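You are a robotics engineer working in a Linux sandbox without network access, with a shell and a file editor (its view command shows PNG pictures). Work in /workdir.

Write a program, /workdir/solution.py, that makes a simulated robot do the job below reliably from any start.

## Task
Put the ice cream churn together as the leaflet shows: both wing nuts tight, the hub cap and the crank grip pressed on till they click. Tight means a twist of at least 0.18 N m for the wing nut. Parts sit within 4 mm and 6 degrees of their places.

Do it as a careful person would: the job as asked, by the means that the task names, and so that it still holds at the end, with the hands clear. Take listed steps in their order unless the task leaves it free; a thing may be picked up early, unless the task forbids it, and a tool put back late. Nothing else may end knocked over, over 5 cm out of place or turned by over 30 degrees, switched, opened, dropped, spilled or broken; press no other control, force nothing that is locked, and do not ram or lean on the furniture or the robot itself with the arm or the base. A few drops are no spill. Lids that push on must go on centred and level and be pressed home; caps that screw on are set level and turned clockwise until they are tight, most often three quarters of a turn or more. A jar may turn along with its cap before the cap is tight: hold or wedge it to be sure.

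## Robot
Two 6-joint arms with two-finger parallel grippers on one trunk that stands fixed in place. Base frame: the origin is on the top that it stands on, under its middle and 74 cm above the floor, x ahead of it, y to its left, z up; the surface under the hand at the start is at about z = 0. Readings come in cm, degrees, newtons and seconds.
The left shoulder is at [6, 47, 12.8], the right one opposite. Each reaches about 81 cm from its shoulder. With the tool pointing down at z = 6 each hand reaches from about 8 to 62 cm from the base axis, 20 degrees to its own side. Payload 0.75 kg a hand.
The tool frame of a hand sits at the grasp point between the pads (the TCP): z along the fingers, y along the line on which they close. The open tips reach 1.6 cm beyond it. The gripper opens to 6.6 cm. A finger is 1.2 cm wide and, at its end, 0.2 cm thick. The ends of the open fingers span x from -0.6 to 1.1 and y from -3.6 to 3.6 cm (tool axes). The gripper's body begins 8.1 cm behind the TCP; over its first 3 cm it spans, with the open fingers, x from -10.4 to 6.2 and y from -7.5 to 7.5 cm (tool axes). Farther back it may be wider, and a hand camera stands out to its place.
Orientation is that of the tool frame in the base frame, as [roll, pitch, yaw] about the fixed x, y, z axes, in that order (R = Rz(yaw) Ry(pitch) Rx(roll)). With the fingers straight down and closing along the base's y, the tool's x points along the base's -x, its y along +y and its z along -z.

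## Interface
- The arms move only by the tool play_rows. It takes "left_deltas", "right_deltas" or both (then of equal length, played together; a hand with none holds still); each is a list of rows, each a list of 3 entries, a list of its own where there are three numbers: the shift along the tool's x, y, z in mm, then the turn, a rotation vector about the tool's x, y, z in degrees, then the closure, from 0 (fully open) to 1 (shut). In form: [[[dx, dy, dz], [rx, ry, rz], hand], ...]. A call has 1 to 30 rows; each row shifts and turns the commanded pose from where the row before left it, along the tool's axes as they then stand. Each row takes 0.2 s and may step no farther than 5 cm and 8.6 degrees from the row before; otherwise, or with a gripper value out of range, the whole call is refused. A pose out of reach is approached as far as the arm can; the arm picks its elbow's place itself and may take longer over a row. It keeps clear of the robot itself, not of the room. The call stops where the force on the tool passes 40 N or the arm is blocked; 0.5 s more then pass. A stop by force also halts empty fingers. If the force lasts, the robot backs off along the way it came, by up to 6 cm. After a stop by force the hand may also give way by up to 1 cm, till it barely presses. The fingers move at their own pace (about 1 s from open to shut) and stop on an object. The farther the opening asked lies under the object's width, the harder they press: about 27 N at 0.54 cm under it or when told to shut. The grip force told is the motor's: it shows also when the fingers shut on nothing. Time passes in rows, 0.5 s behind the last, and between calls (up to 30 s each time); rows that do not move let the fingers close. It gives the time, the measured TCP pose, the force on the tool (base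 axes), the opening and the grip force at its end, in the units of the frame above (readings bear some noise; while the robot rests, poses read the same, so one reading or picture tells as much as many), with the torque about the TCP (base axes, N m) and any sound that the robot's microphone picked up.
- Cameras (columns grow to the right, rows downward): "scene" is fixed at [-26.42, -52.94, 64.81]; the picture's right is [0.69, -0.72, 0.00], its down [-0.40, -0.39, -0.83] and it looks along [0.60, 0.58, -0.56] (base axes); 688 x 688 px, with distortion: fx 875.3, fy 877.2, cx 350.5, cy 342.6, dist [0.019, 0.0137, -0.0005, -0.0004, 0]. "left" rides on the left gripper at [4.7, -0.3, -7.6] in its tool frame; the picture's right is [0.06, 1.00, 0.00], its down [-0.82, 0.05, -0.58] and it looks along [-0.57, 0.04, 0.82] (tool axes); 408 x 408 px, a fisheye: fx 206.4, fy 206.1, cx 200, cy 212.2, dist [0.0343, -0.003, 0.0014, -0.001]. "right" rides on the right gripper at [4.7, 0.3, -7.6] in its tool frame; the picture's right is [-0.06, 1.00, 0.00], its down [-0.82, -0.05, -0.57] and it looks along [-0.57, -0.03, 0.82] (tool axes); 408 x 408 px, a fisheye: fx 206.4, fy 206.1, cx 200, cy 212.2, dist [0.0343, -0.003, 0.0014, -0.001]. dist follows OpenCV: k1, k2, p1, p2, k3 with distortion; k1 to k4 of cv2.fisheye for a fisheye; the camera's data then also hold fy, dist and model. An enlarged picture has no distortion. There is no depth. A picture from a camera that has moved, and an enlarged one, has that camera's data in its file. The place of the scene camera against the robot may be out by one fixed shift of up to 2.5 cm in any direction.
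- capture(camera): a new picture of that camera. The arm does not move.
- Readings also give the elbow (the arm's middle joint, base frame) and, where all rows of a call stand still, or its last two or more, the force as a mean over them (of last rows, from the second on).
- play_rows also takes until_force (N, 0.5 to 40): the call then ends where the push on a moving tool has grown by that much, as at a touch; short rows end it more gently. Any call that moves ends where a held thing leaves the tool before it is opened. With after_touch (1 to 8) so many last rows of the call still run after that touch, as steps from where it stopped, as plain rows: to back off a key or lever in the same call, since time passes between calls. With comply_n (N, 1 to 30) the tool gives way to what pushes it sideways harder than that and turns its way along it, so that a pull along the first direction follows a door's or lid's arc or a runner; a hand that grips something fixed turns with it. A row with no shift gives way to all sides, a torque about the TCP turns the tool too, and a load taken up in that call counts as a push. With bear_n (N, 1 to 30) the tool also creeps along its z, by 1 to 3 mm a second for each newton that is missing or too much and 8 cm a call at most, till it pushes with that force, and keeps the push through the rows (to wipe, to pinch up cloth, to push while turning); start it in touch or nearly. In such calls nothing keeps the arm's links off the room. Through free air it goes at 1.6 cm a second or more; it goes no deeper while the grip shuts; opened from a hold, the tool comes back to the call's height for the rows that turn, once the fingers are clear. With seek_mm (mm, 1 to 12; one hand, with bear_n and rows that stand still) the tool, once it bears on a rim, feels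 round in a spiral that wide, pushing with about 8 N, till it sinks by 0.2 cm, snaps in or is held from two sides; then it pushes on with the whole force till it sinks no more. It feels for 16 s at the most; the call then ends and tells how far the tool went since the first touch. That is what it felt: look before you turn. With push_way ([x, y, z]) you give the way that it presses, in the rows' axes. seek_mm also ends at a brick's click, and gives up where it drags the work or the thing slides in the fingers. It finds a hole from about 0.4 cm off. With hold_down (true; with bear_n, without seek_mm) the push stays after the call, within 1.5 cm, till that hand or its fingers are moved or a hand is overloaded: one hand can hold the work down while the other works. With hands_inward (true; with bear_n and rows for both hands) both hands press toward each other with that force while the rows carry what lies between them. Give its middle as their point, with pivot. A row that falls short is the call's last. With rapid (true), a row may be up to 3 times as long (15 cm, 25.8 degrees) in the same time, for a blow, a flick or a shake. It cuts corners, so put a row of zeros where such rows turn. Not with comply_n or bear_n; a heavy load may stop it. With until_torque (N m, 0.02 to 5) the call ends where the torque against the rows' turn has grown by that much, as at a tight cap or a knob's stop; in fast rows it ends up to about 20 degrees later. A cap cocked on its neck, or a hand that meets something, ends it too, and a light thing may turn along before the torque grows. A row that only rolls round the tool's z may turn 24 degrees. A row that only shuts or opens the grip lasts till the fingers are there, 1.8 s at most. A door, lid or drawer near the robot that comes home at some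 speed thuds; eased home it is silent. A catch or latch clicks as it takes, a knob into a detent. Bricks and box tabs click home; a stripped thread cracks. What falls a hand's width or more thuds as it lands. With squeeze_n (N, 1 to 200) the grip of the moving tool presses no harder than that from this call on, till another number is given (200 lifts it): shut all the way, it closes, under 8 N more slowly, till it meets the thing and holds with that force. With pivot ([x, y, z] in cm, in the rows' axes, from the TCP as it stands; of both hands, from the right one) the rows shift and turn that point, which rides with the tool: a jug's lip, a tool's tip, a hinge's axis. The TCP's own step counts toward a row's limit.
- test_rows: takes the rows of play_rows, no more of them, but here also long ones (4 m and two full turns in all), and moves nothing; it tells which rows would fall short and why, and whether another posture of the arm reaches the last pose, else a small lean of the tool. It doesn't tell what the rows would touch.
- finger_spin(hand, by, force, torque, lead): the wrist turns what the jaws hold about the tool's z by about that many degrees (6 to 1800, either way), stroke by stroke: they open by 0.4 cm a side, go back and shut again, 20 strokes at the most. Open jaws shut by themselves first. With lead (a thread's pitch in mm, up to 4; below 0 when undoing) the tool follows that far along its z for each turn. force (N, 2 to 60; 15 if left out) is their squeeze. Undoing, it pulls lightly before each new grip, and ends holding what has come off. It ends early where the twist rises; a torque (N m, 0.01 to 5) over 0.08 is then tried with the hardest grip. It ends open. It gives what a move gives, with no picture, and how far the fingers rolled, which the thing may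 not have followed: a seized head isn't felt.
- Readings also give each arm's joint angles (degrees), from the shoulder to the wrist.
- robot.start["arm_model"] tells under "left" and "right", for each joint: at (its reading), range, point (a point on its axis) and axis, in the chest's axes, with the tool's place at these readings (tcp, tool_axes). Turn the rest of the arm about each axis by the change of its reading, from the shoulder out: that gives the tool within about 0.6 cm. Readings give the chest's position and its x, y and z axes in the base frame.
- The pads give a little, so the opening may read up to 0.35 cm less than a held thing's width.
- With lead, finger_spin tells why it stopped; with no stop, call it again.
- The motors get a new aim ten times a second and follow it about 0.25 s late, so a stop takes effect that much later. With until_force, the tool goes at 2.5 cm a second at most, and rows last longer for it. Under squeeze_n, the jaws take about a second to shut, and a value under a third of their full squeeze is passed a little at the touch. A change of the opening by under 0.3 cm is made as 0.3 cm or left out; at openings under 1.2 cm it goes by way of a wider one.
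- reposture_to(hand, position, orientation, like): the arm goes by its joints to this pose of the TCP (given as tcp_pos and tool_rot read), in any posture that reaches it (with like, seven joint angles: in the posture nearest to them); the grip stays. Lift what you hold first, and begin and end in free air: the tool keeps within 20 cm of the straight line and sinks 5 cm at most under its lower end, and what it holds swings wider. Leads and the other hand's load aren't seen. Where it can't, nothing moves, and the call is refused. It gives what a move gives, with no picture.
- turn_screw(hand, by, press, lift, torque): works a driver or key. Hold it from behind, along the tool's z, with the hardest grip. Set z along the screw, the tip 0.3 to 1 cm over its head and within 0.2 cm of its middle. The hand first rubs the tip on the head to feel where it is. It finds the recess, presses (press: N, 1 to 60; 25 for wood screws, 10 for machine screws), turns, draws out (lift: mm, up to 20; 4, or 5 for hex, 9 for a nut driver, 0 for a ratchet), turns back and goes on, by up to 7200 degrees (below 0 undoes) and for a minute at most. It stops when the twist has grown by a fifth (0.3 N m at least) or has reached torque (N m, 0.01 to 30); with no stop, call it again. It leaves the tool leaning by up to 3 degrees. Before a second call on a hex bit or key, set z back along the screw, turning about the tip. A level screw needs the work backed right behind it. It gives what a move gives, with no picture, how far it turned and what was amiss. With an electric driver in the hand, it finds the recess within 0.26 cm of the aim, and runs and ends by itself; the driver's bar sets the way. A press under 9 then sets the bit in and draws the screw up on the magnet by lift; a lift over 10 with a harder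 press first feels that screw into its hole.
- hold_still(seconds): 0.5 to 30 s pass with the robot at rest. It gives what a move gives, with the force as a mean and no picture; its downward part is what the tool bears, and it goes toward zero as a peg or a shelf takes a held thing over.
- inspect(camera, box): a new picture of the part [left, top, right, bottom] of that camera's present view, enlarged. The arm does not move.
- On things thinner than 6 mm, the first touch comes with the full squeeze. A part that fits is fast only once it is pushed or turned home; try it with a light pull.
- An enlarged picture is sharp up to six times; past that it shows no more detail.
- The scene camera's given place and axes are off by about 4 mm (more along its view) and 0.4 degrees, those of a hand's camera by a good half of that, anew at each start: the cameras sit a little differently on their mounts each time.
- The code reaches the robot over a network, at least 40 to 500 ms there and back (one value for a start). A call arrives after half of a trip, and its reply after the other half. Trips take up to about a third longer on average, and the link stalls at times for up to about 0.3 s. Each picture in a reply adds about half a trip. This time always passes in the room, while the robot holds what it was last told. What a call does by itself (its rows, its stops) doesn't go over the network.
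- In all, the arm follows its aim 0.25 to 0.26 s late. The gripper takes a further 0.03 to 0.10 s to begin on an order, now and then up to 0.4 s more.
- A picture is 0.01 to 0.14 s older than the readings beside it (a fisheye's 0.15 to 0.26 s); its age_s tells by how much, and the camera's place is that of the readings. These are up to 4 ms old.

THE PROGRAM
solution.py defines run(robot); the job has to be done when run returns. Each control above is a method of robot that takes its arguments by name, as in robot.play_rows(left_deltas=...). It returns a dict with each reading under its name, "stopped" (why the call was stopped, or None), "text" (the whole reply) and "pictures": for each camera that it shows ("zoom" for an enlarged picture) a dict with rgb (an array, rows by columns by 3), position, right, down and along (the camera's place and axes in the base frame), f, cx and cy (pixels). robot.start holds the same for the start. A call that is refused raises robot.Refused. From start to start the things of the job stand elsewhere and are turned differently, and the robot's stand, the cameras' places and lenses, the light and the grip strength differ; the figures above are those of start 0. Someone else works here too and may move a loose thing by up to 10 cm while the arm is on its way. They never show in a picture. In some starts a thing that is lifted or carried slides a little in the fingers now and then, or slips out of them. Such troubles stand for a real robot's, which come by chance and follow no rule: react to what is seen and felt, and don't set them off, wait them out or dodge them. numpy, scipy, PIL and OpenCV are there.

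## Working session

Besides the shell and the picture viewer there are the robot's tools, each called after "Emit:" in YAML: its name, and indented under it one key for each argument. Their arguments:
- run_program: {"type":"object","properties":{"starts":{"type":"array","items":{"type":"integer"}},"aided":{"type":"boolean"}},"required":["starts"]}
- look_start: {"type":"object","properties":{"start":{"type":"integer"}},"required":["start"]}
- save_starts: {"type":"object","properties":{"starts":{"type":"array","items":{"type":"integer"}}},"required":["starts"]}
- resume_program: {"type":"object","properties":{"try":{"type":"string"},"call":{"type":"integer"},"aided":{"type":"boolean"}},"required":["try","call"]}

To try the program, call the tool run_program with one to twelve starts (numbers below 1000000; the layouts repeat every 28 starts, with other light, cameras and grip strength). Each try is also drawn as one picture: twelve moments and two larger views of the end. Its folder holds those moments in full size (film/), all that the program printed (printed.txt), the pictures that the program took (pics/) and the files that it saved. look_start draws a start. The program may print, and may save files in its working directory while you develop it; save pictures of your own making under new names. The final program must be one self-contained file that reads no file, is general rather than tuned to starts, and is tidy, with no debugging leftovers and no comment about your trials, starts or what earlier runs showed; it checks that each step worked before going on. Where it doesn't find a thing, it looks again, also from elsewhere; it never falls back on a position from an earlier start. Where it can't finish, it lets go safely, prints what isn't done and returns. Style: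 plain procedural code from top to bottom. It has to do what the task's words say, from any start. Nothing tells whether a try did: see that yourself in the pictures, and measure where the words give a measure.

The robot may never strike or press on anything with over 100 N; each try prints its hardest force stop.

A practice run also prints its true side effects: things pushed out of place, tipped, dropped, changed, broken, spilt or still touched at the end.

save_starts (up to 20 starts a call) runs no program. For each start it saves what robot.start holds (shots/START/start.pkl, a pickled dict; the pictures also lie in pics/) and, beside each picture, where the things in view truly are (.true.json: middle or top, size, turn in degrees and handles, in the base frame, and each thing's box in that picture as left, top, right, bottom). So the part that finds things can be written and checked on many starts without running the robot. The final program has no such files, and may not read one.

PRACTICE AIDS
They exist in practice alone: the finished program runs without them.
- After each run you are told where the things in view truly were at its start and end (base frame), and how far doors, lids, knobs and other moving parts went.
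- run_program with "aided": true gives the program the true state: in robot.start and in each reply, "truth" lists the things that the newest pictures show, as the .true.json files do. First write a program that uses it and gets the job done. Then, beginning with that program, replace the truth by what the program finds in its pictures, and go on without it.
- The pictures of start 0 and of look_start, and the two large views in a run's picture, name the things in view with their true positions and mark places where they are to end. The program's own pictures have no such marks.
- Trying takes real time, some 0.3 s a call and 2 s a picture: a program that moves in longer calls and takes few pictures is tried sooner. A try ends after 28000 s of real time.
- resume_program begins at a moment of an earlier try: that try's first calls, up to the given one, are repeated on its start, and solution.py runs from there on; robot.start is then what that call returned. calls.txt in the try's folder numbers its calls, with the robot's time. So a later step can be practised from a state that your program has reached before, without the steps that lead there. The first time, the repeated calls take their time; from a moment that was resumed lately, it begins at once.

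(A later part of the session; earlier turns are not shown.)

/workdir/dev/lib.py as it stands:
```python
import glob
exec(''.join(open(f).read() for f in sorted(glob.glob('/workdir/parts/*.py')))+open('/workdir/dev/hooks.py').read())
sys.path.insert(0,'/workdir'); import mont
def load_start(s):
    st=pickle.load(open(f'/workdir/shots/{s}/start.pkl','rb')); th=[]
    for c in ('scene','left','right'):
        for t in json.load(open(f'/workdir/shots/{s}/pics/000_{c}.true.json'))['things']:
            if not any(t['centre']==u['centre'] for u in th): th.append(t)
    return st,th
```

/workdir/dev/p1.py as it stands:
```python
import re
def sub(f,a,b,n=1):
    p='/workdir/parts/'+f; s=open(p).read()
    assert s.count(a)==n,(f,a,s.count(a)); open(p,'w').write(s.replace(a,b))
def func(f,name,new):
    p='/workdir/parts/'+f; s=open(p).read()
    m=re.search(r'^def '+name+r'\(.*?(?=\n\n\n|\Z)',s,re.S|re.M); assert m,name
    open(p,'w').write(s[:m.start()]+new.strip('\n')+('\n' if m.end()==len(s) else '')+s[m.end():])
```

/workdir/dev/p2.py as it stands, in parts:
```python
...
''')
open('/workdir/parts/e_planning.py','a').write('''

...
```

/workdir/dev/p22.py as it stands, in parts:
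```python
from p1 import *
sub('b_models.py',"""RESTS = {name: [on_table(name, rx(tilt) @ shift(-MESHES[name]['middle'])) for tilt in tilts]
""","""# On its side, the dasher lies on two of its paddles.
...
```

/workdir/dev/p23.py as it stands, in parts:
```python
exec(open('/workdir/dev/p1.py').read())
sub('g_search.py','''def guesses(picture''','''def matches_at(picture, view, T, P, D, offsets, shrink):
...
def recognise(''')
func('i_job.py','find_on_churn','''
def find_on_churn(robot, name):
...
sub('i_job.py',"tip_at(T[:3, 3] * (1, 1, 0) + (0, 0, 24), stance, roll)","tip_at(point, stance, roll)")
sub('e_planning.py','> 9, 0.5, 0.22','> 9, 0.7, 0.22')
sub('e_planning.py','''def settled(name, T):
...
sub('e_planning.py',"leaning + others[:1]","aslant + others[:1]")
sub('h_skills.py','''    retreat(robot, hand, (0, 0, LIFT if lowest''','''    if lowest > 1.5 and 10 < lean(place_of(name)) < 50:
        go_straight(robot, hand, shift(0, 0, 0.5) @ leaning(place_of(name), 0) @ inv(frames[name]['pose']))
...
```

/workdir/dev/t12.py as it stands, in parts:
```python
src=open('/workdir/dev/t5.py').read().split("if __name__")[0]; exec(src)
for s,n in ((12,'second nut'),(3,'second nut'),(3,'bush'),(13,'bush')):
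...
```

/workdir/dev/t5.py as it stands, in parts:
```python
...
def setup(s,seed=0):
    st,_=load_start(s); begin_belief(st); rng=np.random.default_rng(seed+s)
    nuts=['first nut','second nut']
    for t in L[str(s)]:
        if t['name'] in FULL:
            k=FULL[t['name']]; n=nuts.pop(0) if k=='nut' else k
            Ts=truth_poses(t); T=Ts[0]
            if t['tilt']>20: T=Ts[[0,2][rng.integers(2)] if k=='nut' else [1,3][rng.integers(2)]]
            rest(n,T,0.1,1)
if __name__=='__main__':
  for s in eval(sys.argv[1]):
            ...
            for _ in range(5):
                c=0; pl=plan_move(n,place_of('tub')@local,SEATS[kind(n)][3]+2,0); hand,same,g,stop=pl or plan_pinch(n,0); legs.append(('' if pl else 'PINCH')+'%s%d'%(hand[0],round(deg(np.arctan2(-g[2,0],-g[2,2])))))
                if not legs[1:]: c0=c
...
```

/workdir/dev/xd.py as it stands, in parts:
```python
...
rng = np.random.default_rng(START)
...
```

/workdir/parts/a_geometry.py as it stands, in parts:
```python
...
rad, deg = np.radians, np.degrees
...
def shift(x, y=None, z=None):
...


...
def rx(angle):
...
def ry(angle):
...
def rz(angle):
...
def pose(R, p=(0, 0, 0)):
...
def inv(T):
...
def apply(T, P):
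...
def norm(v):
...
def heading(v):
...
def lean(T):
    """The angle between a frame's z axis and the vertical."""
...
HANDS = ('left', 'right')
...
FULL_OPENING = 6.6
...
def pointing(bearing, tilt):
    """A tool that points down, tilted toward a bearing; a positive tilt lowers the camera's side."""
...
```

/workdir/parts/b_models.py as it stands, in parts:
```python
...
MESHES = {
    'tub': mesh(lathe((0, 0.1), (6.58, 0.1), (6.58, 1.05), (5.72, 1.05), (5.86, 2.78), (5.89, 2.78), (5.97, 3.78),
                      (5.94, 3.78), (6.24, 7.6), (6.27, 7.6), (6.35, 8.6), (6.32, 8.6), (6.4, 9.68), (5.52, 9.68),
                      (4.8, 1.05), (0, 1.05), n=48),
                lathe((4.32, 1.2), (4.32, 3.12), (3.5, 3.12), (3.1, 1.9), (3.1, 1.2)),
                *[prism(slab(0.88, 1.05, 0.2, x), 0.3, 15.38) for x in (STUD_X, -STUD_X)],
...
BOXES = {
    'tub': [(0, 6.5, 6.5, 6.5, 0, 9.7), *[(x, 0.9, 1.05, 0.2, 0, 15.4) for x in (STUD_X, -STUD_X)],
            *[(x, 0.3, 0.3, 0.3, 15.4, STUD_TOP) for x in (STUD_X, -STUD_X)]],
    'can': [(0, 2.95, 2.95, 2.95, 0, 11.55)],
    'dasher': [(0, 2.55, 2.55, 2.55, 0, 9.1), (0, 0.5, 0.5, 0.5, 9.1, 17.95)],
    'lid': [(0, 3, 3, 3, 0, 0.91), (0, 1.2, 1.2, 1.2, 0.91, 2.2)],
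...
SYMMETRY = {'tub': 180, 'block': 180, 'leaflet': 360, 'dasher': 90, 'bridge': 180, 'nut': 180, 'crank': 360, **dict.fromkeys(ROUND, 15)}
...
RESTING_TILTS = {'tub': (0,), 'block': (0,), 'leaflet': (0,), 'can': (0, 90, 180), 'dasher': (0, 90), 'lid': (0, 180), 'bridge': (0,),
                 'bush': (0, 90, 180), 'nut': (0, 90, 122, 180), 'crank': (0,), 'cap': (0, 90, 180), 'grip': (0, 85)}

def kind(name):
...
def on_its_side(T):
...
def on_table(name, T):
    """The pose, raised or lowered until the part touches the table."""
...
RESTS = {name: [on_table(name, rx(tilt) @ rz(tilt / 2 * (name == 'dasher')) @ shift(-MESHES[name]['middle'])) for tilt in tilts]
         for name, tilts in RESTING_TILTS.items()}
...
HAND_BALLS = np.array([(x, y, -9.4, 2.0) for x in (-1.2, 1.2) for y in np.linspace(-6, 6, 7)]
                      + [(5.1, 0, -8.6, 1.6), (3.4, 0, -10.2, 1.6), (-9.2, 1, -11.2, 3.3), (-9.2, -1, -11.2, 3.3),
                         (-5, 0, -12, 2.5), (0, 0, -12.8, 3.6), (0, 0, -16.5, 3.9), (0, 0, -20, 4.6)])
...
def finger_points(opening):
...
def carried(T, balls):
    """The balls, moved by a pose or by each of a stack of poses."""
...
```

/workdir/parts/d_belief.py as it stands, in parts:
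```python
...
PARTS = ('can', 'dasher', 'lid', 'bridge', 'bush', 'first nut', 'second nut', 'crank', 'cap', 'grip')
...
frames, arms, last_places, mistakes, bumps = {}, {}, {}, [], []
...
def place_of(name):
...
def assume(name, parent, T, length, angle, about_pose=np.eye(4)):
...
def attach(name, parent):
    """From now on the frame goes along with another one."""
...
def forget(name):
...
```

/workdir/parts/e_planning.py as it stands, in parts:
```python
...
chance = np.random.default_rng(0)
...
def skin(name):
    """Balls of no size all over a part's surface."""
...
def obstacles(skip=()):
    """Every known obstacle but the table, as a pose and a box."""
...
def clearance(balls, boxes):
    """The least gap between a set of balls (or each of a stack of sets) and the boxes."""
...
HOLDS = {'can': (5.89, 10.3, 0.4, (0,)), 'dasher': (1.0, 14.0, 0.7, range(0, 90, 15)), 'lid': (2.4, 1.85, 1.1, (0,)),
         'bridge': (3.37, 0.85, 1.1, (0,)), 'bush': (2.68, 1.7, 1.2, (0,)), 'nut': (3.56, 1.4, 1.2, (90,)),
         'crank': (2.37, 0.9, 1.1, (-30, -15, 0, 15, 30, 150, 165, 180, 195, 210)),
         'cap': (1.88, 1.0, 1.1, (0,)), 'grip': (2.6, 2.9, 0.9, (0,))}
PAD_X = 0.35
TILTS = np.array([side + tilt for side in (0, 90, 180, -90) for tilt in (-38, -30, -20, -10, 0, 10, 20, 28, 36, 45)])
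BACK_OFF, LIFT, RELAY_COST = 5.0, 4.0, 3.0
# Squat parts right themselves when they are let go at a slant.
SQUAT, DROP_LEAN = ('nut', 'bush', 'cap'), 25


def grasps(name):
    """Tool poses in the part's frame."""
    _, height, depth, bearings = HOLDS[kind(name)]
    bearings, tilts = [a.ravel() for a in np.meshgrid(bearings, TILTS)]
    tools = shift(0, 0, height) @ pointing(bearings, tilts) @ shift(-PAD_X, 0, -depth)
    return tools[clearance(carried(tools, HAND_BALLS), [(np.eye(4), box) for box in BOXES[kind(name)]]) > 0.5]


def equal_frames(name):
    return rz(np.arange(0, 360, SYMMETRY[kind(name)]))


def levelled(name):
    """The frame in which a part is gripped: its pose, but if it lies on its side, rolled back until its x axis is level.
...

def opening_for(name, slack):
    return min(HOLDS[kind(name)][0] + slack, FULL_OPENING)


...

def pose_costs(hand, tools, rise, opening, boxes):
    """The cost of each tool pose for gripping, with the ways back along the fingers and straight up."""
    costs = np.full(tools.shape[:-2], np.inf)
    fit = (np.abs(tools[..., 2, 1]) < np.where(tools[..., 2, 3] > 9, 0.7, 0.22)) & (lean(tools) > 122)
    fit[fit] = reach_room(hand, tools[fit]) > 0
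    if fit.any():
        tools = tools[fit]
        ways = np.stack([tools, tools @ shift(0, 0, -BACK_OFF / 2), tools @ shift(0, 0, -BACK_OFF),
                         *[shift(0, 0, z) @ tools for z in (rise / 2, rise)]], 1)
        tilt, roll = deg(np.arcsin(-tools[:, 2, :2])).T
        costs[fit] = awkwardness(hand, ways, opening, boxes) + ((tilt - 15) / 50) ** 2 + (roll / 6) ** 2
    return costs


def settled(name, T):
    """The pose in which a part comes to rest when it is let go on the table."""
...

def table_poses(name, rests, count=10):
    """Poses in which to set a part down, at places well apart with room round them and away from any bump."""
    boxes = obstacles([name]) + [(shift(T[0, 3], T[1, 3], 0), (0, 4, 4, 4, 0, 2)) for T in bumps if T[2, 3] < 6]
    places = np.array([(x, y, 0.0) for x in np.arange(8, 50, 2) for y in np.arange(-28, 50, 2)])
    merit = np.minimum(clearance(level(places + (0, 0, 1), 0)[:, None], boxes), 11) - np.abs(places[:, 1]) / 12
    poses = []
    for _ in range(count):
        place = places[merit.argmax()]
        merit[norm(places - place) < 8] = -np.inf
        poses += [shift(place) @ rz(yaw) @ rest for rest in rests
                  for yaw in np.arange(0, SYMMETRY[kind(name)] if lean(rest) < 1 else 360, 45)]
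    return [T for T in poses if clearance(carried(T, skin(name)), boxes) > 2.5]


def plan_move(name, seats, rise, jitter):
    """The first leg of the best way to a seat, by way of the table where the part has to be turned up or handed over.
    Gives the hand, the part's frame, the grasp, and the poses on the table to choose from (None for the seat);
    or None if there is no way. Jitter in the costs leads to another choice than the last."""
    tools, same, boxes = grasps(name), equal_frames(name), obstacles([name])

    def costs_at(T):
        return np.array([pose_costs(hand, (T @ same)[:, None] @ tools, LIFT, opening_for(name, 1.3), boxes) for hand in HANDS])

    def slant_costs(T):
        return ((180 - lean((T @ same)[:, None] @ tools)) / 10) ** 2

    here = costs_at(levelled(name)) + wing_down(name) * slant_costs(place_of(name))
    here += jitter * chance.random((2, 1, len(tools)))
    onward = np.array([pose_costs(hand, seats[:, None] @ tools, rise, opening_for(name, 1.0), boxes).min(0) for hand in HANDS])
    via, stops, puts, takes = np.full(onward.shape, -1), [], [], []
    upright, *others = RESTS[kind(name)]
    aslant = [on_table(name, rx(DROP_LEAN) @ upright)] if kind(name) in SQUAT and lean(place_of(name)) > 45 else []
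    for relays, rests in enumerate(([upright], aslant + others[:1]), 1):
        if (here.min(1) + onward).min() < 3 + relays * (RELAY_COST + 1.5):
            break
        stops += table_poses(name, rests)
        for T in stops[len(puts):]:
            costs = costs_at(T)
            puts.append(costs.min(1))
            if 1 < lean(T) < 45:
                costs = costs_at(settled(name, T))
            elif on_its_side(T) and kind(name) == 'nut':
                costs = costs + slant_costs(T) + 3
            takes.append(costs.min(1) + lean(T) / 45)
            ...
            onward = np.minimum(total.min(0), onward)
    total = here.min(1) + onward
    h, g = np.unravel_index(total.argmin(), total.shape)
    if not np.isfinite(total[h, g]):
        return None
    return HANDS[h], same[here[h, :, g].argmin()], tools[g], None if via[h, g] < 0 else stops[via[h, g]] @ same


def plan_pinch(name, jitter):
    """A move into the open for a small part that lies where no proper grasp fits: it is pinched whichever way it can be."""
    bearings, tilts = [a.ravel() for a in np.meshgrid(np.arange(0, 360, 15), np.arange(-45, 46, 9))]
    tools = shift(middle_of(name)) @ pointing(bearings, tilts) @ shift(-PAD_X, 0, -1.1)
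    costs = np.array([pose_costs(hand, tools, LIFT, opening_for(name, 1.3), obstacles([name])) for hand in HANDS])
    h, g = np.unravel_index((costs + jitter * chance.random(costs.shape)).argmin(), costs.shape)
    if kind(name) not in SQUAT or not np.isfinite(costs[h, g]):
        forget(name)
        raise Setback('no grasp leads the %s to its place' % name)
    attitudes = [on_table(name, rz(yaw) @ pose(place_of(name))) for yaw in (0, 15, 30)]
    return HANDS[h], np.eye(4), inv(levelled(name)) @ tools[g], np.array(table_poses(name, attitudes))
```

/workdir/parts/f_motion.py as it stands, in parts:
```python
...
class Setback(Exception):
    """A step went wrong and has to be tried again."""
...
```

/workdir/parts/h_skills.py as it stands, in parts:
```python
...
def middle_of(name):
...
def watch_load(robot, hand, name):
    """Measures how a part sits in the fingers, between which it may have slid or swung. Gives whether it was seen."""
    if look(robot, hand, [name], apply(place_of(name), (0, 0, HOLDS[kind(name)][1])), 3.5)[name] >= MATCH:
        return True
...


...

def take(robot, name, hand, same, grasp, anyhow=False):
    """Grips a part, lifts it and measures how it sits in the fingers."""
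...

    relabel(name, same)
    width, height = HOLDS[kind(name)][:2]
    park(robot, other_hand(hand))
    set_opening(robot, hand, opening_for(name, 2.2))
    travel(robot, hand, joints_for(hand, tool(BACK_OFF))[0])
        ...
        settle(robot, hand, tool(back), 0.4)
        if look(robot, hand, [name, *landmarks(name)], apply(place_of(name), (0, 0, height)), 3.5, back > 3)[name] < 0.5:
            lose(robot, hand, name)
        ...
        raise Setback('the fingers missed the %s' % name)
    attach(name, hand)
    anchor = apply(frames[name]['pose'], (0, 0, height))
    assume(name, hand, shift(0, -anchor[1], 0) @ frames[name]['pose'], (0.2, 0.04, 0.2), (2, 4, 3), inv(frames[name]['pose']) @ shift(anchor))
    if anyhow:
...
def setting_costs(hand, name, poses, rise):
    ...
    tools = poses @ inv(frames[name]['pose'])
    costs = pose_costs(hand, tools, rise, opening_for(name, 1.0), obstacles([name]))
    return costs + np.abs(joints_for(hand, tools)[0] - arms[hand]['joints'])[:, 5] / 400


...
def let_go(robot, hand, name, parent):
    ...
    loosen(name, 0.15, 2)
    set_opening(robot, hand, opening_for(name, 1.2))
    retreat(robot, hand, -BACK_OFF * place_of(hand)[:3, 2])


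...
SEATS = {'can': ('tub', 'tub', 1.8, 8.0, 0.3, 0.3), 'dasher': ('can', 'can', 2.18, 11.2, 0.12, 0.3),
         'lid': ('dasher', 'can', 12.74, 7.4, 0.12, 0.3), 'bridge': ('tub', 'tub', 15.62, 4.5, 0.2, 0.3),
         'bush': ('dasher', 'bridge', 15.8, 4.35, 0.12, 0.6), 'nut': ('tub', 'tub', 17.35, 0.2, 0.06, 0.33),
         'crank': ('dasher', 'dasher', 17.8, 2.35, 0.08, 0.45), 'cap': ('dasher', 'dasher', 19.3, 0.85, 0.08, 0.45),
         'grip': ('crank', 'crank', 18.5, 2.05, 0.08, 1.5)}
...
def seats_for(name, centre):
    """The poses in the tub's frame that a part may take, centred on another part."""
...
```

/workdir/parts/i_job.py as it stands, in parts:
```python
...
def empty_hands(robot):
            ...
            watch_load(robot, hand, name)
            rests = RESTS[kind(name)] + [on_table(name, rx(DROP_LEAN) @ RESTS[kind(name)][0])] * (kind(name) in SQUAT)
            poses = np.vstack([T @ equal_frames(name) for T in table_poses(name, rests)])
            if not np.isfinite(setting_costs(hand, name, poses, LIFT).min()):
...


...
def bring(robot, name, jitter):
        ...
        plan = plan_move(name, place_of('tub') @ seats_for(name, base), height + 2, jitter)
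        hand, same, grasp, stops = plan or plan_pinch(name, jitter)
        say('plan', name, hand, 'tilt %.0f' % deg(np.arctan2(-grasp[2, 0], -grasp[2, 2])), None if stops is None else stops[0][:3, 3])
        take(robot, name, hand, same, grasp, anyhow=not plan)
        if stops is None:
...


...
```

```bash
cd /workdir; python dev/t5.py "range(0,28,2)" > /tmp/t5_old_a & python dev/t5.py "range(1,28,2)" > /tmp/t5_old_b; wait; cat > dev/p24.py <<'E'
exec(open('/workdir/dev/p1.py').read())
sub('b_models.py',"'bush': (0, 90, 180)","'bush': (0, 90, 67, 180)")
sub('e_planning.py','''PAD_X = 0.35
''','''# Where that place on a long part is not free, it is gripped so much farther along and taken into the open first.
SPARE_PLACES = {'can': [(0, 0, z) for z in (-2.3, -4.5, -6.8, -8.8)], 'dasher': [(0, 0, -3), (0, 0, 2)],
                'bridge': [(x, 0, 0) for x in (-6, -3, 3, 6)]}
PAD_X = 0.35
''')
func('e_planning.py','grasps','''
def grasps(name):
    """Tool poses in the part's frame, and which of them are at a spare place."""
    width, height, depth, bearings = HOLDS[kind(name)]
    bearings, tilts = [a.ravel() for a in np.meshgrid(bearings, TILTS)]
    places = shift([(0, 0, 0), *SPARE_PLACES.get(name, ())]) @ shift(0, 0, height)
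    tools = (places[:, None] @ pointing(bearings, tilts) @ shift(-PAD_X, 0, -depth)).reshape(-1, 4, 4)
    boxes = [(np.eye(4), box) for box in BOXES[kind(name)]]
    fit = (clearance(carried(tools, HAND_BALLS), boxes) > 0.5) & (clearance(carried(tools, finger_points(width + 1)), boxes) > 0)
    return tools[fit], np.flatnonzero(fit) >= len(tilts)
''')
sub('e_planning.py','''def opening_for(name, slack):
    return min(HOLDS[kind(name)][0] + slack, FULL_OPENING)
''','''def opening_for(width, slack):
    return min(width + slack, FULL_OPENING)
''')
sub('e_planning.py','''def pose_costs(hand, tools, rise, opening, boxes):''','''def pose_costs(hand, tools, rise, opening, boxes, most_roll=0.22):''')
sub('e_planning.py','> 9, 0.7, 0.22','> 9, 0.7, most_roll')
sub('e_planning.py','''    Gives the hand, the part's frame, the grasp, and the poses on the table to choose from (None for the seat);
    or None if there is no way. Jitter in the costs leads to another choice than the last."""
    tools, same, boxes = grasps(name), equal_frames(name), obstacles([name])
''','''    Gives the hand, the part's frame, the grasp, its width, and the poses on the table to choose from (None for the seat);
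    or None if there is no way. Jitter in the costs leads to another choice than the last."""
    (tools, spare), width, same, boxes = grasps(name), HOLDS[kind(name)][0], equal_frames(name), obstacles([name])
''')
sub('e_planning.py','''        return np.array([pose_costs(hand, (T @ same)[:, None] @ tools, LIFT, opening_for(name, 1.3), boxes) for hand in HANDS])
''','''        placed = (T @ same)[:, None] @ tools
        lever = norm((placed @ (PAD_X, 0, 1, 1))[..., :2] - apply(T, MESHES[kind(name)]['middle'])[:2])
        costs = np.array([pose_costs(hand, placed, LIFT, opening_for(width, 1.3), boxes) for hand in HANDS])
        return costs + 2 * spare + lever * {'can': 1.5, 'bridge': 0.3}.get(name, 0)
''')
sub('e_planning.py','''rise, opening_for(name, 1.0), boxes).min(0) for hand in HANDS])
''','''rise, opening_for(width, 1.0), boxes).min(0) for hand in HANDS])
    onward[:, spare] = np.inf
''')
sub('e_planning.py','''argmin()], tools[g], None''','''argmin()], tools[g], width, None''')
func('e_planning.py','plan_pinch','''
def plan_pinch(name, jitter):
    """A move into the open for a part that no proper grasp fits. It is pinched whichever way it can be and,
    unless it is tall, turned up as far as the hand can turn it, so that it may fall upright."""
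    T, shape, boxes = place_of(name), MESHES[kind(name)], obstacles([name])
    point = shift(apply(T, (0, 0, min(shape['middle'][2], HOLDS[kind(name)][1]))))
    releases = np.array([pointing(0, tilt) @ rx(roll) for tilt in PINCH_TILTS for roll in (0, -40, 40)])
    options = []
    for bearing in heading(T[:3, 2 if on_its_side(T) else 0]) + np.arange(0, 360, 15):
        tools = point @ pointing(bearing, PINCH_TILTS) @ shift(-PAD_X, 0, -1.1)
        width = 2 * np.abs(apply(inv(tools[0]) @ T, shape['points'])[:, 1]).max()
        extra = width + (name not in TALL) * lean(releases[:, None] @ inv(tools) @ T).min(0) / 5
        for hand in HANDS if width < 6.2 else ():
            costs = pose_costs(hand, tools, LIFT, opening_for(width, 1.3), boxes) + extra + jitter * chance.random(len(tools))
            options += [(cost, hand, tool, width) for cost, tool in zip(costs, tools) if np.isfinite(cost)]
    for _, hand, tool, width in sorted(options, key=lambda option: option[0])[:3]:
        for attitude in [T] if name in TALL else sorted(releases @ inv(tool) @ T, key=lambda U: lean(U)):
            stops = np.array(table_poses(name, [on_table(name, rz(yaw) @ pose(attitude)) for yaw in (0, 22)], 5))
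            if len(stops) and np.isfinite(pose_costs(hand, stops @ inv(T) @ tool, LIFT, opening_for(width, 1), boxes, 0.7).min()):
                return hand, np.eye(4), inv(levelled(name)) @ tool, width, stops
    forget(name)
    raise Setback('no grasp leads the %s to its place' % name)
''')
sub('e_planning.py','''BACK_OFF, LIFT''','''PINCH_TILTS = np.arange(-54, 55, 9)
BACK_OFF, LIFT''')
sub('e_planning.py','''SQUAT, DROP_LEAN = ('nut', 'bush', 'cap'), 25''','''SQUAT, TALL, DROP_LEAN = ('nut', 'bush', 'cap'), ('can', 'dasher', 'grip'), 25''')
sub('e_planning.py','''np.arange(0, SYMMETRY[kind(name)] if lean(rest) < 1 else 360, 45)]''','''np.arange(0, SYMMETRY[kind(name)] if lean(rest) < 1e-3 else 360, 45)]''')
# skills
sub('h_skills.py','''apply(place_of(name), (0, 0, HOLDS[kind(name)][1])), 3.5)''','''apply(place_of(hand), (PAD_X, 0, 1)), 3.5)''')
sub('h_skills.py','''def take(robot, name, hand, same, grasp, anyhow=False):''','''def take(robot, name, hand, same, grasp, width, anyhow):''')
sub('h_skills.py','''    width, height = HOLDS[kind(name)][:2]
''','')
sub('h_skills.py','opening_for(name, 2.2)','opening_for(width, 2.2)')
sub('h_skills.py','opening_for(name, 1.3)','opening_for(width, 1.3)')
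sub('h_skills.py','apply(place_of(name), (0, 0, height)), 3.5, back > 3)','apply(tool(0), (PAD_X, 0, 1)), 3.5, back > 3)')
sub('h_skills.py','''    attach(name, hand)
    anchor = apply(frames[name]['pose'], (0, 0, height))
''','''    anchor = apply(inv(place_of(hand)) @ tool(0), (PAD_X, 0, 1))
    attach(name, hand)
''')
sub('h_skills.py','''rise, opening_for(name, 1.0), obstacles([name]))''','''rise, opening_for(arms[hand]['opening'], 1.25), obstacles([name]), 0.7)''')
sub('h_skills.py','opening_for(name, 1.2)',"opening_for(arms[hand]['opening'], 1.45)")
sub('i_job.py','hand, same, grasp, stops = plan','hand, same, grasp, width, stops = plan')
sub('i_job.py','same, grasp, anyhow=not plan','same, grasp, width, anyhow=not plan')
sub('i_job.py',"None if stops is None else stops[0][:3, 3])","None if stops is None else (stops[0][:3, 3], int(lean(stops[0]))), 'at', apply(grasp, (PAD_X, 0, 1)), '' if plan else 'PINCH')")
E
python dev/p24.py; sed -i 's/hand,same,g,stop=pl/hand,same,g,w,stop=pl/' dev/t5.py;  python dev/t5.py "range(0,28,2)" > /tmp/t5_new_a & python dev/t5.py "range(1,28,2)" > /tmp/t5_new_b; wait; for x in a b; do diff <(cut -d' ' -f1,3- /tmp/t5_old_$x) <(cut -d' ' -f1,3- /tmp/t5_new_$x); cut -d' ' -f2 /tmp/t5_old_$x | xargs; cut -d' ' -f2 /tmp/t5_new_$x | xargs; done; grep -h "\] *held" runs/041*/log.txt | awk '{print $3}' | sort | uniq -c | xargs
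```

```text
1,2c1,2
< 0 can l10|das l10|lid l10|bri r10|bus r20|nut r52|s0|nut r52|s0|cra l10|cap r20|gri r52
< 2 can l10|das l10|lid l0|bri l28|bus l0|nut l-54|s0|nut l-70>l0|s0|cra l10|cap l10|gri l-54
---
> 0 can l0|das l10|lid l10|bri r10|bus r20|nut r52|s0|nut r52|s0|cra l10|cap r20|gri r52
> 2 can l0|das l10|lid l0|bri l28|bus l0|nut l-54|s0|nut l-70>l0|s0|cra l10|cap l10|gri l-54
4c4
< 6 can l10|das l20|lid l10|bri r36|bus l0|nut l-45|s0|nut r-38|s0|cra r20|cap r20|gri l-54
---
> 6 can l0|das l20|lid l10|bri r36|bus l0|nut l-45|s0|nut r-38|s0|cra r20|cap r20|gri l-54
7c7
< 12 can l10|das l20|lid l10|bri r0|bus l10|nut r-54|s0|nut PINCHr-117>l100>l80>l10|s6|cra r10|cap r10|gri r100>r52
---
> 12 can l10|das l20|lid l10|bri r0|bus l10|nut r-54|s0|nut PINCHr-80>PINCHr-45>l10|s6|cra r10|cap r10|gri r100>r52
10c10
< 18 can l10|das l20|lid l0|bri r20|bus l0|nut r-62>r10|s0|nut r52|s0|cra r10|cap r10|gri r-54
---
> 18 can l0|das l20|lid l0|bri r20|bus l0|nut r-62>r10|s0|nut r52|s0|cra r10|cap r10|gri r-54
6s 10s 21s 5s 17s 9s 22s 13s 10s 10s 5s 10s 19s 5s
6s 10s 20s 6s 18s 10s 19s 13s 11s 11s 6s 11s 22s 7s
1,4c1,4
< 1 can l10|das l10|lid l0|bri l45|bus l10|nut l-45|s0|nut r52|s0|cra r36|cap l0|gri r52
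< 3 can l10|das l20|lid l10|bri l28|bus l10|nut r52|s0|nut PINCHr63>l80>l10|s0|cra r-20|cap r20|gri r52
< 5 can l10>r10|das r20|lid r36|bri r10|bus r20|nut r52|s0|nut r80>r10|s0|cra r10|cap r0|gri l-54
< 7 can l10|das l10|lid l0|bri l20|bus l0|nut l80>l10|s0|nut l70>l10|s0|cra l0|cap r36|gri l-54
---
> 1 can l0|das l10|lid l0|bri l45|bus l10|nut l-45|s0|nut r52|s0|cra r36|cap l0|gri r52
> 3 can l10|das l20|lid l10|bri l28|bus l10|nut r52|s0|nut PINCHr54>l10|s0|cra r-20|cap r20|gri r52
> 5 can l0>r10|das r20|lid r36|bri r10|bus r20|nut r52|s0|nut r80>r10|s0|cra r10|cap r0|gri l-54
> 7 can l0|das l10|lid l0|bri l20|bus l0|nut l80>l10|s0|nut l70>l10|s0|cra l0|cap r36|gri l-54
10c10
< 19 can l10|das l10|lid l0|bri r45|bus l0|nut l-90>l80>l10|s0|nut r52>l10|s0|cra l20|cap l10|gri l-54
---
> 19 can l0|das l10|lid l0|bri r45|bus l0|nut l-90>l80>l10|s0|nut r52>l10|s0|cra l20|cap l10|gri l-54
12,13c12,13
< 23 can l10|das l20|lid l10|bri r20|bus l10|nut r52|s0|nut l-54|s6|cra r10|cap r10|gri r52
< 25 can l10|das l10|lid l0|bri r36|bus l0|nut l-62>l10|s0|nut r-45|s0|cra r36|cap l10|gri l52
---
> 23 can l0|das l20|lid l10|bri r20|bus l10|nut r52|s0|nut l-54|s6|cra r10|cap r10|gri r52
> 25 can l0|das l10|lid l0|bri r36|bus l0|nut l-62>l10|s0|nut r-45|s0|cra r36|cap l10|gri l52
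5s 16s 11s 16s 12s 9s 14s 22s 14s 15s 8s 5s 9s 22s
6s 11s 14s 15s 13s 9s 15s 22s 17s 17s 10s 6s 11s 24s
1 0.88 2 0.89 4 0.9 10 0.91 1 1.74 1 1.77 1 1.78 3 1.79 1 1.8 4 2.12 2 2.13 1 2.14 2 2.23 1 2.25 4 2.26 1 2.27 1 2.28 2 2.35 1 2.37 3 2.38 3 2.42 1 2.44 2 2.5 1 2.51 3 2.55 1 2.58 1 2.59 1 2.61 1 3.33 4 3.34 1 3.35 4 3.36 4 3.47 15 3.48 7 3.5 2 5.77 2 5.78 2 5.81 4 5.82 1 5.84
```

```bash
cd /workdir; cat > dev/p25.py <<'E'
exec(open('/workdir/dev/p1.py').read())
sub('e_planning.py','''(placed @ (PAD_X, 0, 1, 1))''','''(placed @ (PAD_X, 0, depth, 1))''')
sub('e_planning.py','''    (tools, spare), width, same, boxes = grasps(name), HOLDS[kind(name)][0], equal_frames(name), obstacles([name])
''','''    width, _, depth, _ = HOLDS[kind(name)]
    (tools, spare), same, boxes = grasps(name), equal_frames(name), obstacles([name])
''')
sub('e_planning.py','''# Squat parts right themselves when they are let go at a slant.
SQUAT, TALL, DROP_LEAN = ('nut', 'bush', 'cap'), ('can', 'dasher', 'grip'), 25''','''# Squat and flat parts right themselves when they are let go at a slant of up to so much.
SQUAT = ('nut', 'bush', 'cap')
DROP_LEAN = {**dict.fromkeys(SQUAT, 25), 'bridge': 60, 'lid': 82, 'crank': 82}''')
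sub('e_planning.py','rx(DROP_LEAN) @ upright','rx(DROP_LEAN[kind(name)]) @ upright')
sub('i_job.py','''            rests = RESTS[kind(name)] + [on_table(name, rx(DROP_LEAN) @ RESTS[kind(name)][0])] * (kind(name) in SQUAT)
''','''            rests = RESTS[kind(name)] + aslant(name)
''')
sub('e_planning.py','''    aslant = [on_table(name, rx(DROP_LEAN[kind(name)]) @ upright)] if kind(name) in SQUAT and lean(place_of(name)) > 45 else []
    for relays, rests in enumerate(([upright], aslant + others[:1]), 1):''','''    for relays, rests in enumerate(([upright], aslant(name) + others[:1]), 1):''')
sub('e_planning.py','''def table_poses(''','''def aslant(name):
    """For a squat part that is not upright, the slant at which to let it go."""
    if kind(name) not in SQUAT or lean(place_of(name)) < 45:
        return []
    return [on_table(name, rx(DROP_LEAN[kind(name)]) @ RESTS[kind(name)][0])]


def table_poses(''')
func('e_planning.py','plan_pinch','''
def plan_pinch(name, jitter):
    """A move into the open for a part that no proper grasp fits. It is pinched whichever way it can be,
    and let go as it lay or, if the hand can turn it so far, at a slant from which it rights itself."""
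    T, shape, boxes = place_of(name), MESHES[kind(name)], obstacles([name])
    point = shift(apply(T, (0, 0, min(shape['middle'][2], HOLDS[kind(name)][1]))))
    releases = np.array([pointing(0, tilt) @ rx(roll) for tilt in PINCH_TILTS for roll in (0, -40, 40)])
    slant, options = DROP_LEAN.get(kind(name), 0) * (lean(T) > 45), []
    for bearing in heading(T[:3, 2 if on_its_side(T) else 0]) + np.arange(0, 360, 15):
        tools = point @ pointing(bearing, PINCH_TILTS) @ shift(-PAD_X, 0, -1.1)
        width = 2 * np.abs(apply(inv(tools[0]) @ T, shape['points'])[:, 1]).max()
        extra = 2 * width + 6 * (lean(releases[:, None] @ inv(tools) @ T).min(0) > slant)
        for hand in HANDS if width < 6.2 else ():
            costs = pose_costs(hand, tools, LIFT, opening_for(width, 1.3), boxes) + extra + jitter * chance.random(len(tools))
            options += [(cost, hand, tool, width) for cost, tool in zip(costs, tools) if np.isfinite(cost)]
    plans = []
    for cost, hand, tool, width in sorted(options, key=lambda option: option[0])[:8]:
        for attitude in sorted((U for U in releases @ inv(tool) @ T if lean(U) < slant), key=lean) + [T]:
            stops = np.array(table_poses(name, [on_table(name, rz(yaw) @ pose(attitude)) for yaw in (0, 22)], 5))
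            if len(stops) and np.isfinite(pose_costs(hand, stops @ inv(T) @ tool, LIFT, opening_for(width, 1), boxes, 0.7).min()):
                plans.append((cost + lean(attitude) / 10, (hand, np.eye(4), inv(levelled(name)) @ tool, width, stops)))
                break
    if not plans:
        forget(name)
        raise Setback('no grasp leads the %s to its place' % name)
    return min(plans, key=lambda plan: plan[0])[1]
''')
sub('h_skills.py',"['opening'], 1.25)","['opening'], 1.1)")
sub('h_skills.py',"['opening'], 1.45)","['opening'], 1.3)")
E
python dev/p25.py
cat > dev/t7.py <<'E'
# random fallen poses: how often is there a plan to the seat?
exec(open('/workdir/dev/t5.py').read().split("if __name__")[0])
name=sys.argv[1]; rng=np.random.default_rng(int(sys.argv[2])); ok=0; N=int(sys.argv[3])
ODD={'can':[rx(90)],'dasher':[rx(90)@rz(45)],'lid':[rx(180)],'bridge':[rx(0),rx(90)],'crank':[rx(90),rx(-90),ry(165)],'bush':[rx(90),rx(67),rx(180)],'cap':[rx(90),rx(180)],'grip':[rx(85)],'first nut':[rx(90),rx(122),rx(180),rx(0)]}
for k in range(N):
    s=int(rng.integers(28)); setup(s); n=name
    for m in PARTS[:PARTS.index(n)]: assume(m,'tub',seats_for(m,SEATS[kind(m)][1])[0],0.1,1)
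    c0=middle_of(n); tub=place_of('tub')[:3,3]
    while True:
        p=c0+(tub-c0)*rng.random()+rng.normal(0,8,3); a=ODD[n][rng.integers(len(ODD[n]))]
        T=on_table(n,shift(p)@rz(rng.uniform(0,360))@a@shift(-MESHES[kind(n)]['middle']))
        g=clearance(carried(T,skin(n)),obstacles([n]))
        if g>0 and p[0]>2 and p[0]<58: break
    assume(n,None,T,0.1,1); legs=[]; t0=time.time(); local=seats_for(n,SEATS[kind(n)][1]); res='LOOP'
    try:
        for _ in range(6):
            pl=plan_move(n,place_of('tub')@local,SEATS[kind(n)][3]+2,0); hand,same,gr,w,stop=pl or plan_pinch(n,0); legs.append(('' if pl else 'PINCH')+'%s%d'%(hand[0],round(deg(np.arctan2(-gr[2,0],-gr[2,2]))))+('' if stop is None else '(%d)'%lean(stop[0])))
            if stop is None: res='ok'; ok+=1; break
            U=settled(n,stop[0]); assume(n,None,U,0.1,1)
    except Setback: res='FAIL'
    print(n,s,p[:2].round(),'lean %d gap %.1f'%(lean(T),g),'>'.join(legs),res,'%.0fs'%(time.time()-t0),flush=True)
print(ok,'of',N)
E
(python dev/t7.py can 0 20; python dev/t7.py lid 0 10; python dev/t7.py crank 0 10)> /tmp/o0 2>&1 & (python dev/t7.py dasher 0 20; python dev/t7.py bridge 0 15) > /tmp/o1 2>&1; wait; cat /tmp/o0 /tmp/o1
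```

```text
can 23 [31. 29.] lean 90 gap 0.9 l-45(0)>l10 ok 4s
can 17 [13. 30.] lean 90 gap 4.1 l110(90)>l52 ok 9s
can 12 [35.  6.] lean 90 gap 2.5 l90(90)>l52 ok 9s
can 27 [11. 32.] lean 90 gap 0.6 l52 ok 3s
can 21 [ 4. 11.] lean 90 gap 0.3 l-45 ok 4s
can 26 [ 40. -10.] lean 90 gap 0.5 l45 ok 7s
can 23 [17. 16.] lean 90 gap 0.5 l110(90)>l52 ok 8s
can 21 [24. 20.] lean 90 gap 3.0 l-70(90)>l52 ok 10s
can 18 [40. 46.] lean 90 gap 1.6 l-38(0)>l10 ok 4s
can 12 [27. 10.] lean 90 gap 0.9 l100(90)>l52 ok 9s
can 1 [25. 53.] lean 90 gap 5.1 l-90(90)>l52 ok 10s
can 15 [11. -0.] lean 90 gap 2.7 l126(90)>l52 ok 9s
can 19 [18. 14.] lean 90 gap 0.9 l52(0)>l20 ok 6s
can 21 [17. 16.] lean 90 gap 2.3 l-38(0)>l10 ok 7s
can 25 [26. 21.] lean 90 gap 0.8 l52 ok 3s
can 16 [22. 22.] lean 90 gap 1.2 l-45(0)>l10 ok 4s
can 19 [47. 23.] lean 90 gap 2.1 l52(0)>l20 ok 6s
can 22 [35. 23.] lean 90 gap 0.1 l-54 ok 6s
can 27 [24. 25.] lean 90 gap 0.9 l-45(0)>l20 ok 4s
can 24 [17. -8.] lean 90 gap 6.8 l-54(0)>l10 ok 4s
20 of 20
lid 23 [28. 15.] lean 180 gap 5.5 PINCHl-126(81)>r10 ok 5s
lid 17 [32. 11.] lean 180 gap 2.1 PINCHl-135(180)>PINCHr-126(81)>r10 ok 10s
lid 12 [34. 20.] lean 180 gap 0.9 PINCHl-126(80)>l10 ok 5s
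lid 27 [37. 14.] lean 180 gap 3.6 PINCHl-126(81)>r20 ok 5s
lid 20 [41. -1.] lean 180 gap 2.8 PINCHl-126(81)>r10 ok 5s
lid 16 [15. 33.] lean 180 gap 2.9 PINCHl-126(81)>l10 ok 5s
lid 19 [23. 25.] lean 180 gap 3.7 PINCHl-126(81)>l0 ok 5s
lid 6 [32. 19.] lean 180 gap 3.1 PINCHl-135(180)>PINCHl-135(180)>PINCHl-135(180)>PINCHl-135(180)>PINCHl-135(180)>PINCHl-135(180) LOOP 26s
lid 17 [36. 11.] lean 180 gap 1.7 PINCHl-135(180)>PINCHr-126(81)>r10 ok 9s
lid 2 [32. 19.] lean 180 gap 0.3 PINCHr-126(81)>l0 ok 5s
9 of 10
crank 23 [ 34. -13.] lean 90 gap 10.3 PINCHr4(50)>l10 ok 5s
crank 14 [ 16. -24.] lean 90 gap 3.9 PINCHr-74(50)>r10 ok 5s
crank 11 [36. -9.] lean 165 gap 0.8 PINCHr-111(56)>l10 ok 6s
crank 2 [17. 18.] lean 90 gap 0.6 PINCHl-22(50)>l10 ok 5s
crank 7 [24. 20.] lean 90 gap 0.5 PINCHl78(50)>l0 ok 5s
crank 23 [26. -7.] lean 165 gap 1.8 PINCHr-141(165)>l10 ok 5s
crank 11 [33. 31.] lean 90 gap 5.5 PINCHl111(50)>l10 ok 5s
crank 20 [ 24. -29.] lean 90 gap 6.4 PINCHr12(50)>r10 ok 4s
crank 1 [35. -2.] lean 90 gap 4.1 PINCHr106(50)>r36 ok 4s
crank 18 [29. -1.] lean 165 gap 1.7 PINCHr-111(57)>l10 ok 4s
10 of 10
dasher 23 [55. 25.] lean 90 gap 1.7 l52 ok 1s
dasher 17 [27. 26.] lean 90 gap 2.1 l52(0)>l20 ok 6s
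dasher 13 [14. 11.] lean 90 gap 6.0 PINCHl99(90)>l-54 ok 7s
dasher 23 [25. 28.] lean 90 gap 3.8 l-54 ok 0s
dasher 7 [26. 26.] lean 90 gap 6.1 l-54 ok 0s
dasher 24 [29. 22.] lean 90 gap 1.5 l-45 ok 0s
dasher 27 [13. -8.] lean 90 gap 1.4 PINCHr90(90)>l52 ok 7s
dasher 8 [25.  9.] lean 90 gap 0.5 PINCHl-99(90)>r52 ok 6s
dasher 24 [32. 25.] lean 90 gap 2.9 l52 ok 0s
dasher 1 [23. 21.] lean 90 gap 1.1 l-45 ok 0s
dasher 18 [41.  8.] lean 90 gap 1.4 PINCHl-81(90)>PINCHl-81(90)>PINCHl-81(90)>PINCHl-81(90)>PINCHl-81(90)>PINCHl-81(90) LOOP 41s
dasher 9 [30.  7.] lean 90 gap 0.8 PINCHl-99(90)>l-45 ok 11s
dasher 4 [45.  7.] lean 90 gap 0.3 l-54 ok 0s
dasher 11 [31. 30.] lean 90 gap 1.2 l-45 ok 4s
dasher 4 [45. 11.] lean 90 gap 0.7 r-45(0)>l20 ok 7s
dasher 5 [35. -5.] lean 90 gap 1.7 r-54 ok 5s
dasher 11 [38. 11.] lean 90 gap 1.6 PINCHl-90(90)>PINCHr117(90)>PINCHr117(90)>PINCHr117(90)>PINCHr117(90)>PINCHr117(90) LOOP 38s
dasher 3 [52. 33.] lean 90 gap 0.9 PINCHl-54(90)>l-54 ok 6s
dasher 12 [28.  7.] lean 90 gap 3.5 l-38 ok 0s
dasher 8 [45. -5.] lean 90 gap 0.8 PINCHr-81(90)>r52 ok 6s
18 of 20
bridge 23 [ 42. -11.] lean 90 gap 1.9 PINCHr-76(50)>r28 ok 2s
bridge 14 [ 20. -16.] lean 90 gap 2.8 PINCHr134(50)>r10 ok 2s
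bridge 11 [  8. -15.] lean 90 gap 10.1 PINCHr-84(50)>l0 ok 3s
bridge 2 [35. 21.] lean 0 gap 2.3 l45 ok 0s
bridge 7 [25. -3.] lean 90 gap 3.5 PINCHr95(50)>l10 ok 2s
bridge 23 [33. -5.] lean 90 gap 0.3 PINCHr70(50)>r28 ok 2s
bridge 11 [29. 30.] lean 0 gap 0.5 l36 ok 0s
bridge 20 [ 36. -26.] lean 90 gap 7.5 PINCHr-43(50)>r10 ok 2s
bridge 1 [36.  1.] lean 0 gap 1.1 l10(0)>l0 ok 2s
bridge 18 [34. 11.] lean 90 gap 4.7 PINCHl83(50)>r20 ok 2s
bridge 2 [31. 17.] lean 90 gap 0.6 PINCHl-26(49)>r10(0)>l0 ok 4s
bridge 26 [ 31. -22.] lean 90 gap 4.8 PINCHr64(50)>l10 ok 2s
bridge 21 [ 36. -29.] lean 0 gap 3.6 r28 ok 0s
bridge 0 [ 28. -15.] lean 90 gap 3.3 PINCHr-55(50)>r10 ok 2s
bridge 26 [13. -6.] lean 0 gap 0.2 r-10 ok 0s
15 of 15
```

```bash
cd /workdir; cat > dev/t8.py <<'E'
exec(open('/workdir/dev/t5.py').read().split("if __name__")[0])
setup(18); n='dasher'; assume('can','tub',seats_for('can','tub')[0],0.1,1)
tools,spare=grasps(n); same=equal_frames(n); boxes=obstacles([n])
tl=np.round(deg(np.arctan2(-tools[:,2,0],-tools[:,2,2])))
print(len(tools),sorted(set(tl[~spare])))
seats=place_of('tub')@seats_for(n,'can')
on=np.array([pose_costs(h,seats[:,None]@tools,13.2,2,boxes).min(0) for h in HANDS]); print('onward',[sorted(set(tl[np.isfinite(o)&~spare])) for o in on])
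for T in table_poses(n,RESTS[n][1:2])[:32]+table_poses(n,RESTS[n][:1])[:8]:
    c=np.array([pose_costs(h,(T@same)[:,None]@tools,4,2.3,boxes).min(0) for h in HANDS])
    print(T[:2,3].round(),'%.0f'%heading(T[:3,2]),[[int(x) for x in sorted(set(tl[np.isfinite(o)&~spare]))] for o in c])
E
python dev/t8.py | sed 's/np.float64//g'
```

```text
468 [(-110.0), (-100.0), (-90.0), (-80.0), (-70.0), (-62.0), (-54.0), (-45.0), (-38.0), (-30.0), (-20.0), (-10.0), (0.0), (10.0), (20.0), (28.0), (36.0), (45.0), (52.0), (60.0), (70.0), (80.0), (90.0), (100.0), (110.0), (118.0), (126.0)]
onward [[(-54.0), (-45.0), (-38.0), (-30.0), (-20.0), (-10.0), (0.0), (10.0), (20.0), (28.0), (36.0), (45.0), (52.0)], [(-54.0), (-45.0), (-38.0), (-30.0), (-20.0), (20.0), (28.0), (36.0), (45.0), (52.0)]]
[34. 16.] -45 [[90, 100, 110, 118, 126], []]
[46.  4.] 135 [[-110, -100, -90, -80, -70, -62], []]
[49. 10.] 180 [[-110, -100, -90, 90, 118, 126], []]
[46. 16.] -135 [[-110, -100, -90, -80, 118, 126], [-80]]
[-1. 14.] -0 [[-110, -100, -90, -80, 90, 100, 110, 118, 126], []]
[17. 14.] 180 [[-110, -100, -90, -80, -70, -62, -54, -45, -38, 45, 52, 60, 70, 80, 90, 100, 110, 118, 126], []]
[  2. -18.] -45 [[], [-110, -100, -90, -80, -70, 70, 80, 90, 100, 110, 118, 126]]
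[ -1. -24.] -0 [[], [-110, -100, -90, -80, -70, -62, -54, -45, -38, 45, 52, 60, 70, 80, 90, 100, 110, 118, 126]]
[  2. -30.] 45 [[-45], [-110, -100, -90, -80, -70, -62, -54, -45, -38, 52, 60, 70, 80, 90, 100, 110, 118, 126]]
[  8. -33.] 90 [[-62, -54, -45], [70, 80, 90, 100, 110]]
[ 14. -30.] 135 [[], [-110, -100, -90, -80, -70, -62, -54, -45, -38, 45, 52, 60, 70, 80, 90, 100, 110, 118, 126]]
[ 17. -24.] 180 [[], [-110, -100, -90, -80, -70, -62, -54, -45, -38, 45, 52, 60, 70, 80, 90, 100, 110, 118, 126]]
[40.  0.] -135 [[118, 126], [-110, -100, -90, -80, -70, -62, -38, 60, 70, 80, 90, 100]]
[ 16. -17.] -90 [[], [-110, -100, -90, -80, -70, 90, 100, 110, 118, 126]]
[ 10. -20.] -45 [[], [-110, -100, -90, -80, -70, -62, -54, -45, -38, 45, 52, 60, 70, 80, 90, 100, 110, 118, 126]]
[  7. -26.] -0 [[], [-110, -100, -90, -80, -70, -62, -54, -45, -38, 45, 52, 60, 70, 80, 90, 100, 110, 118, 126]]
[ 10. -32.] 45 [[], [-110, -100, -90, -80, -70, 45, 52, 60, 70, 80, 90, 100, 110, 118, 126]]
[ 16. -35.] 90 [[-54], [-110, -100, -90, -80, -70, -62, -54, -45, 70, 80, 90, 100, 110, 118, 126]]
[ 25. -26.] 180 [[], [-110, -100, -90, -80, -70, -62, -54, -45, -38, 45, 52, 60, 70, 80, 90, 100, 110, 118, 126]]
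[ 22. -20.] -135 [[], [-110, -100, -90, -80, -70, 90, 100, 110, 118, 126]]
[19. 18.] -0 [[-110, -100, -90, -80, -70, -62, -54, -45, -38, 45, 52, 60, 70, 80, 90, 100, 110, 118, 126], []]
[ 26. -22.] -45 [[], [-110, -100, -90, -80, -70, -62, -54, -45, -38, 45, 52, 60, 70, 80, 90, 100, 110, 118, 126]]
[ 23. -28.] -0 [[], [-110, -100, -90, -80, -70, -62, -54, -45, -38, 60, 70, 80, 90, 100, 110, 118, 126]]
[ 32. -37.] 90 [[], [-110, -100, -90, -80, -70, -62, -54, -45, -38, 45, 52, 60, 70, 80, 90, 100, 110, 118, 126]]
[ 38. -34.] 135 [[], [-110, -100, -90, -80, -70, -62, -54, -45, -38, 52, 60, 70, 80, 90, 100, 110, 118, 126]]
[ 41. -28.] 180 [[], [-110, -100, -90, -80, -70, -62, -54, -45, -38, 45, 52, 60, 70, 80, 90, 100, 110, 118, 126]]
[38. 11.] -90 [[-110, -100, 100, 110, 118, 126], [-90, -80, -70, -62, -54, -45, -38, 52, 60, 70, 80, 90, 100]]
[32. -4.] 45 [[-110, -100, -90, -80, -70, -62, -54, -45, -38, 70, 80, 90, 100, 110], [-110, 110]]
[38. -7.] 90 [[-100, -90, -80, -70, -62, -54, -45, -38, 60, 70, 80, 90, 100, 110], [-110, 110, 118, 126]]
[44.  8.] -135 [[-110, 118, 126], []]
[26. 47.] -90 [[-110, -100, -90, -80, -70, -62, -54, -45, -38, 45, 52, 60, 70, 80, 90, 100, 110, 118, 126], []]
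[26. 29.] 90 [[-110, -100, -90, -80, -70, -62, -54, -45, -38, 45, 52, 60, 70, 80, 90, 100, 110, 118, 126], []]
[40. 10.] 0 [[-54, -45, -38, -30, -20, -10, 0, 10, 20, 28, 36, 45, 52], [-54, -45, -38, 36, 45, 52]]
[40. 10.] 0 [[-54, -45, -38, -30, -20, -10, 0, 10, 20, 28, 36, 45, 52], [-54, -45, -38, 36, 45, 52]]
[ 8. 14.] 0 [[-54, -45, -38, -30, -20, -10, 0, 10, 20, 28, 36, 45, 52], [-38, -30, -20, 20, 28, 36, 45, 52]]
[ 8. 14.] 0 [[-54, -45, -38, -30, -20, -10, 0, 10, 20, 28, 36, 45, 52], [-38, -30, -20, 20, 28, 36, 45, 52]]
[  8. -24.] 0 [[-54, -45, 52], [-54, -45, -38, -30, -20, -10, 0, 10, 20, 28, 36, 45, 52]]
[  8. -24.] 0 [[-54, -45, 52], [-54, -45, -38, -30, -20, -10, 0, 10, 20, 28, 36, 45, 52]]
[34. -6.] 0 [[-54, -45, -38, -30, -20, 20, 28, 36, 45, 52], [-54, -45, -38, -30, -20, -10, 0, 10, 20, 28, 36, 45, 52]]
[34. -6.] 0 [[-54, -45, -38, -30, -20, 20, 28, 36, 45, 52], [-54, -45, -38, -30, -20, -10, 0, 10, 20, 28, 36, 45, 52]]
```

```bash
cd /workdir; cat > dev/t8.py <<'E'
exec(open('/workdir/dev/t5.py').read().split("if __name__")[0])
setup(18); n='dasher'; assume('can','tub',seats_for('can','tub')[0],0.1,1)
seats=place_of('tub')@seats_for(n,'can')
src=open('/workdir/parts/e_planning.py').read()
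f=src[src.index('def plan_move'):src.index('def plan_pinch')].replace("    total = here.min(1) + onward\n","    print('here',np.isfinite(here.min(1)).sum(),'onward',np.isfinite(onward).sum(),len(stops),np.isfinite(np.array(puts)).sum(), sorted(set(np.round(heading(tools[np.isfinite(here.min(1)).any(0),:3,1])))), sorted(set(np.round(heading(tools[np.isfinite(np.array(puts)[20:]).any((0,1)),:3,1])))))\n    total = here.min(1) + onward\n")
exec(f)
T=table_poses(n,RESTS[n][1:2])[0]; assume(n,None,T,0.1,1)
print(plan_move(n,seats,13.2,0) is not None)
E
python dev/t8.py | sed 's/np.float64//g'
```

```text
here 14 onward 546 59 7302 [(90.0)] [(135.0)]
False
```

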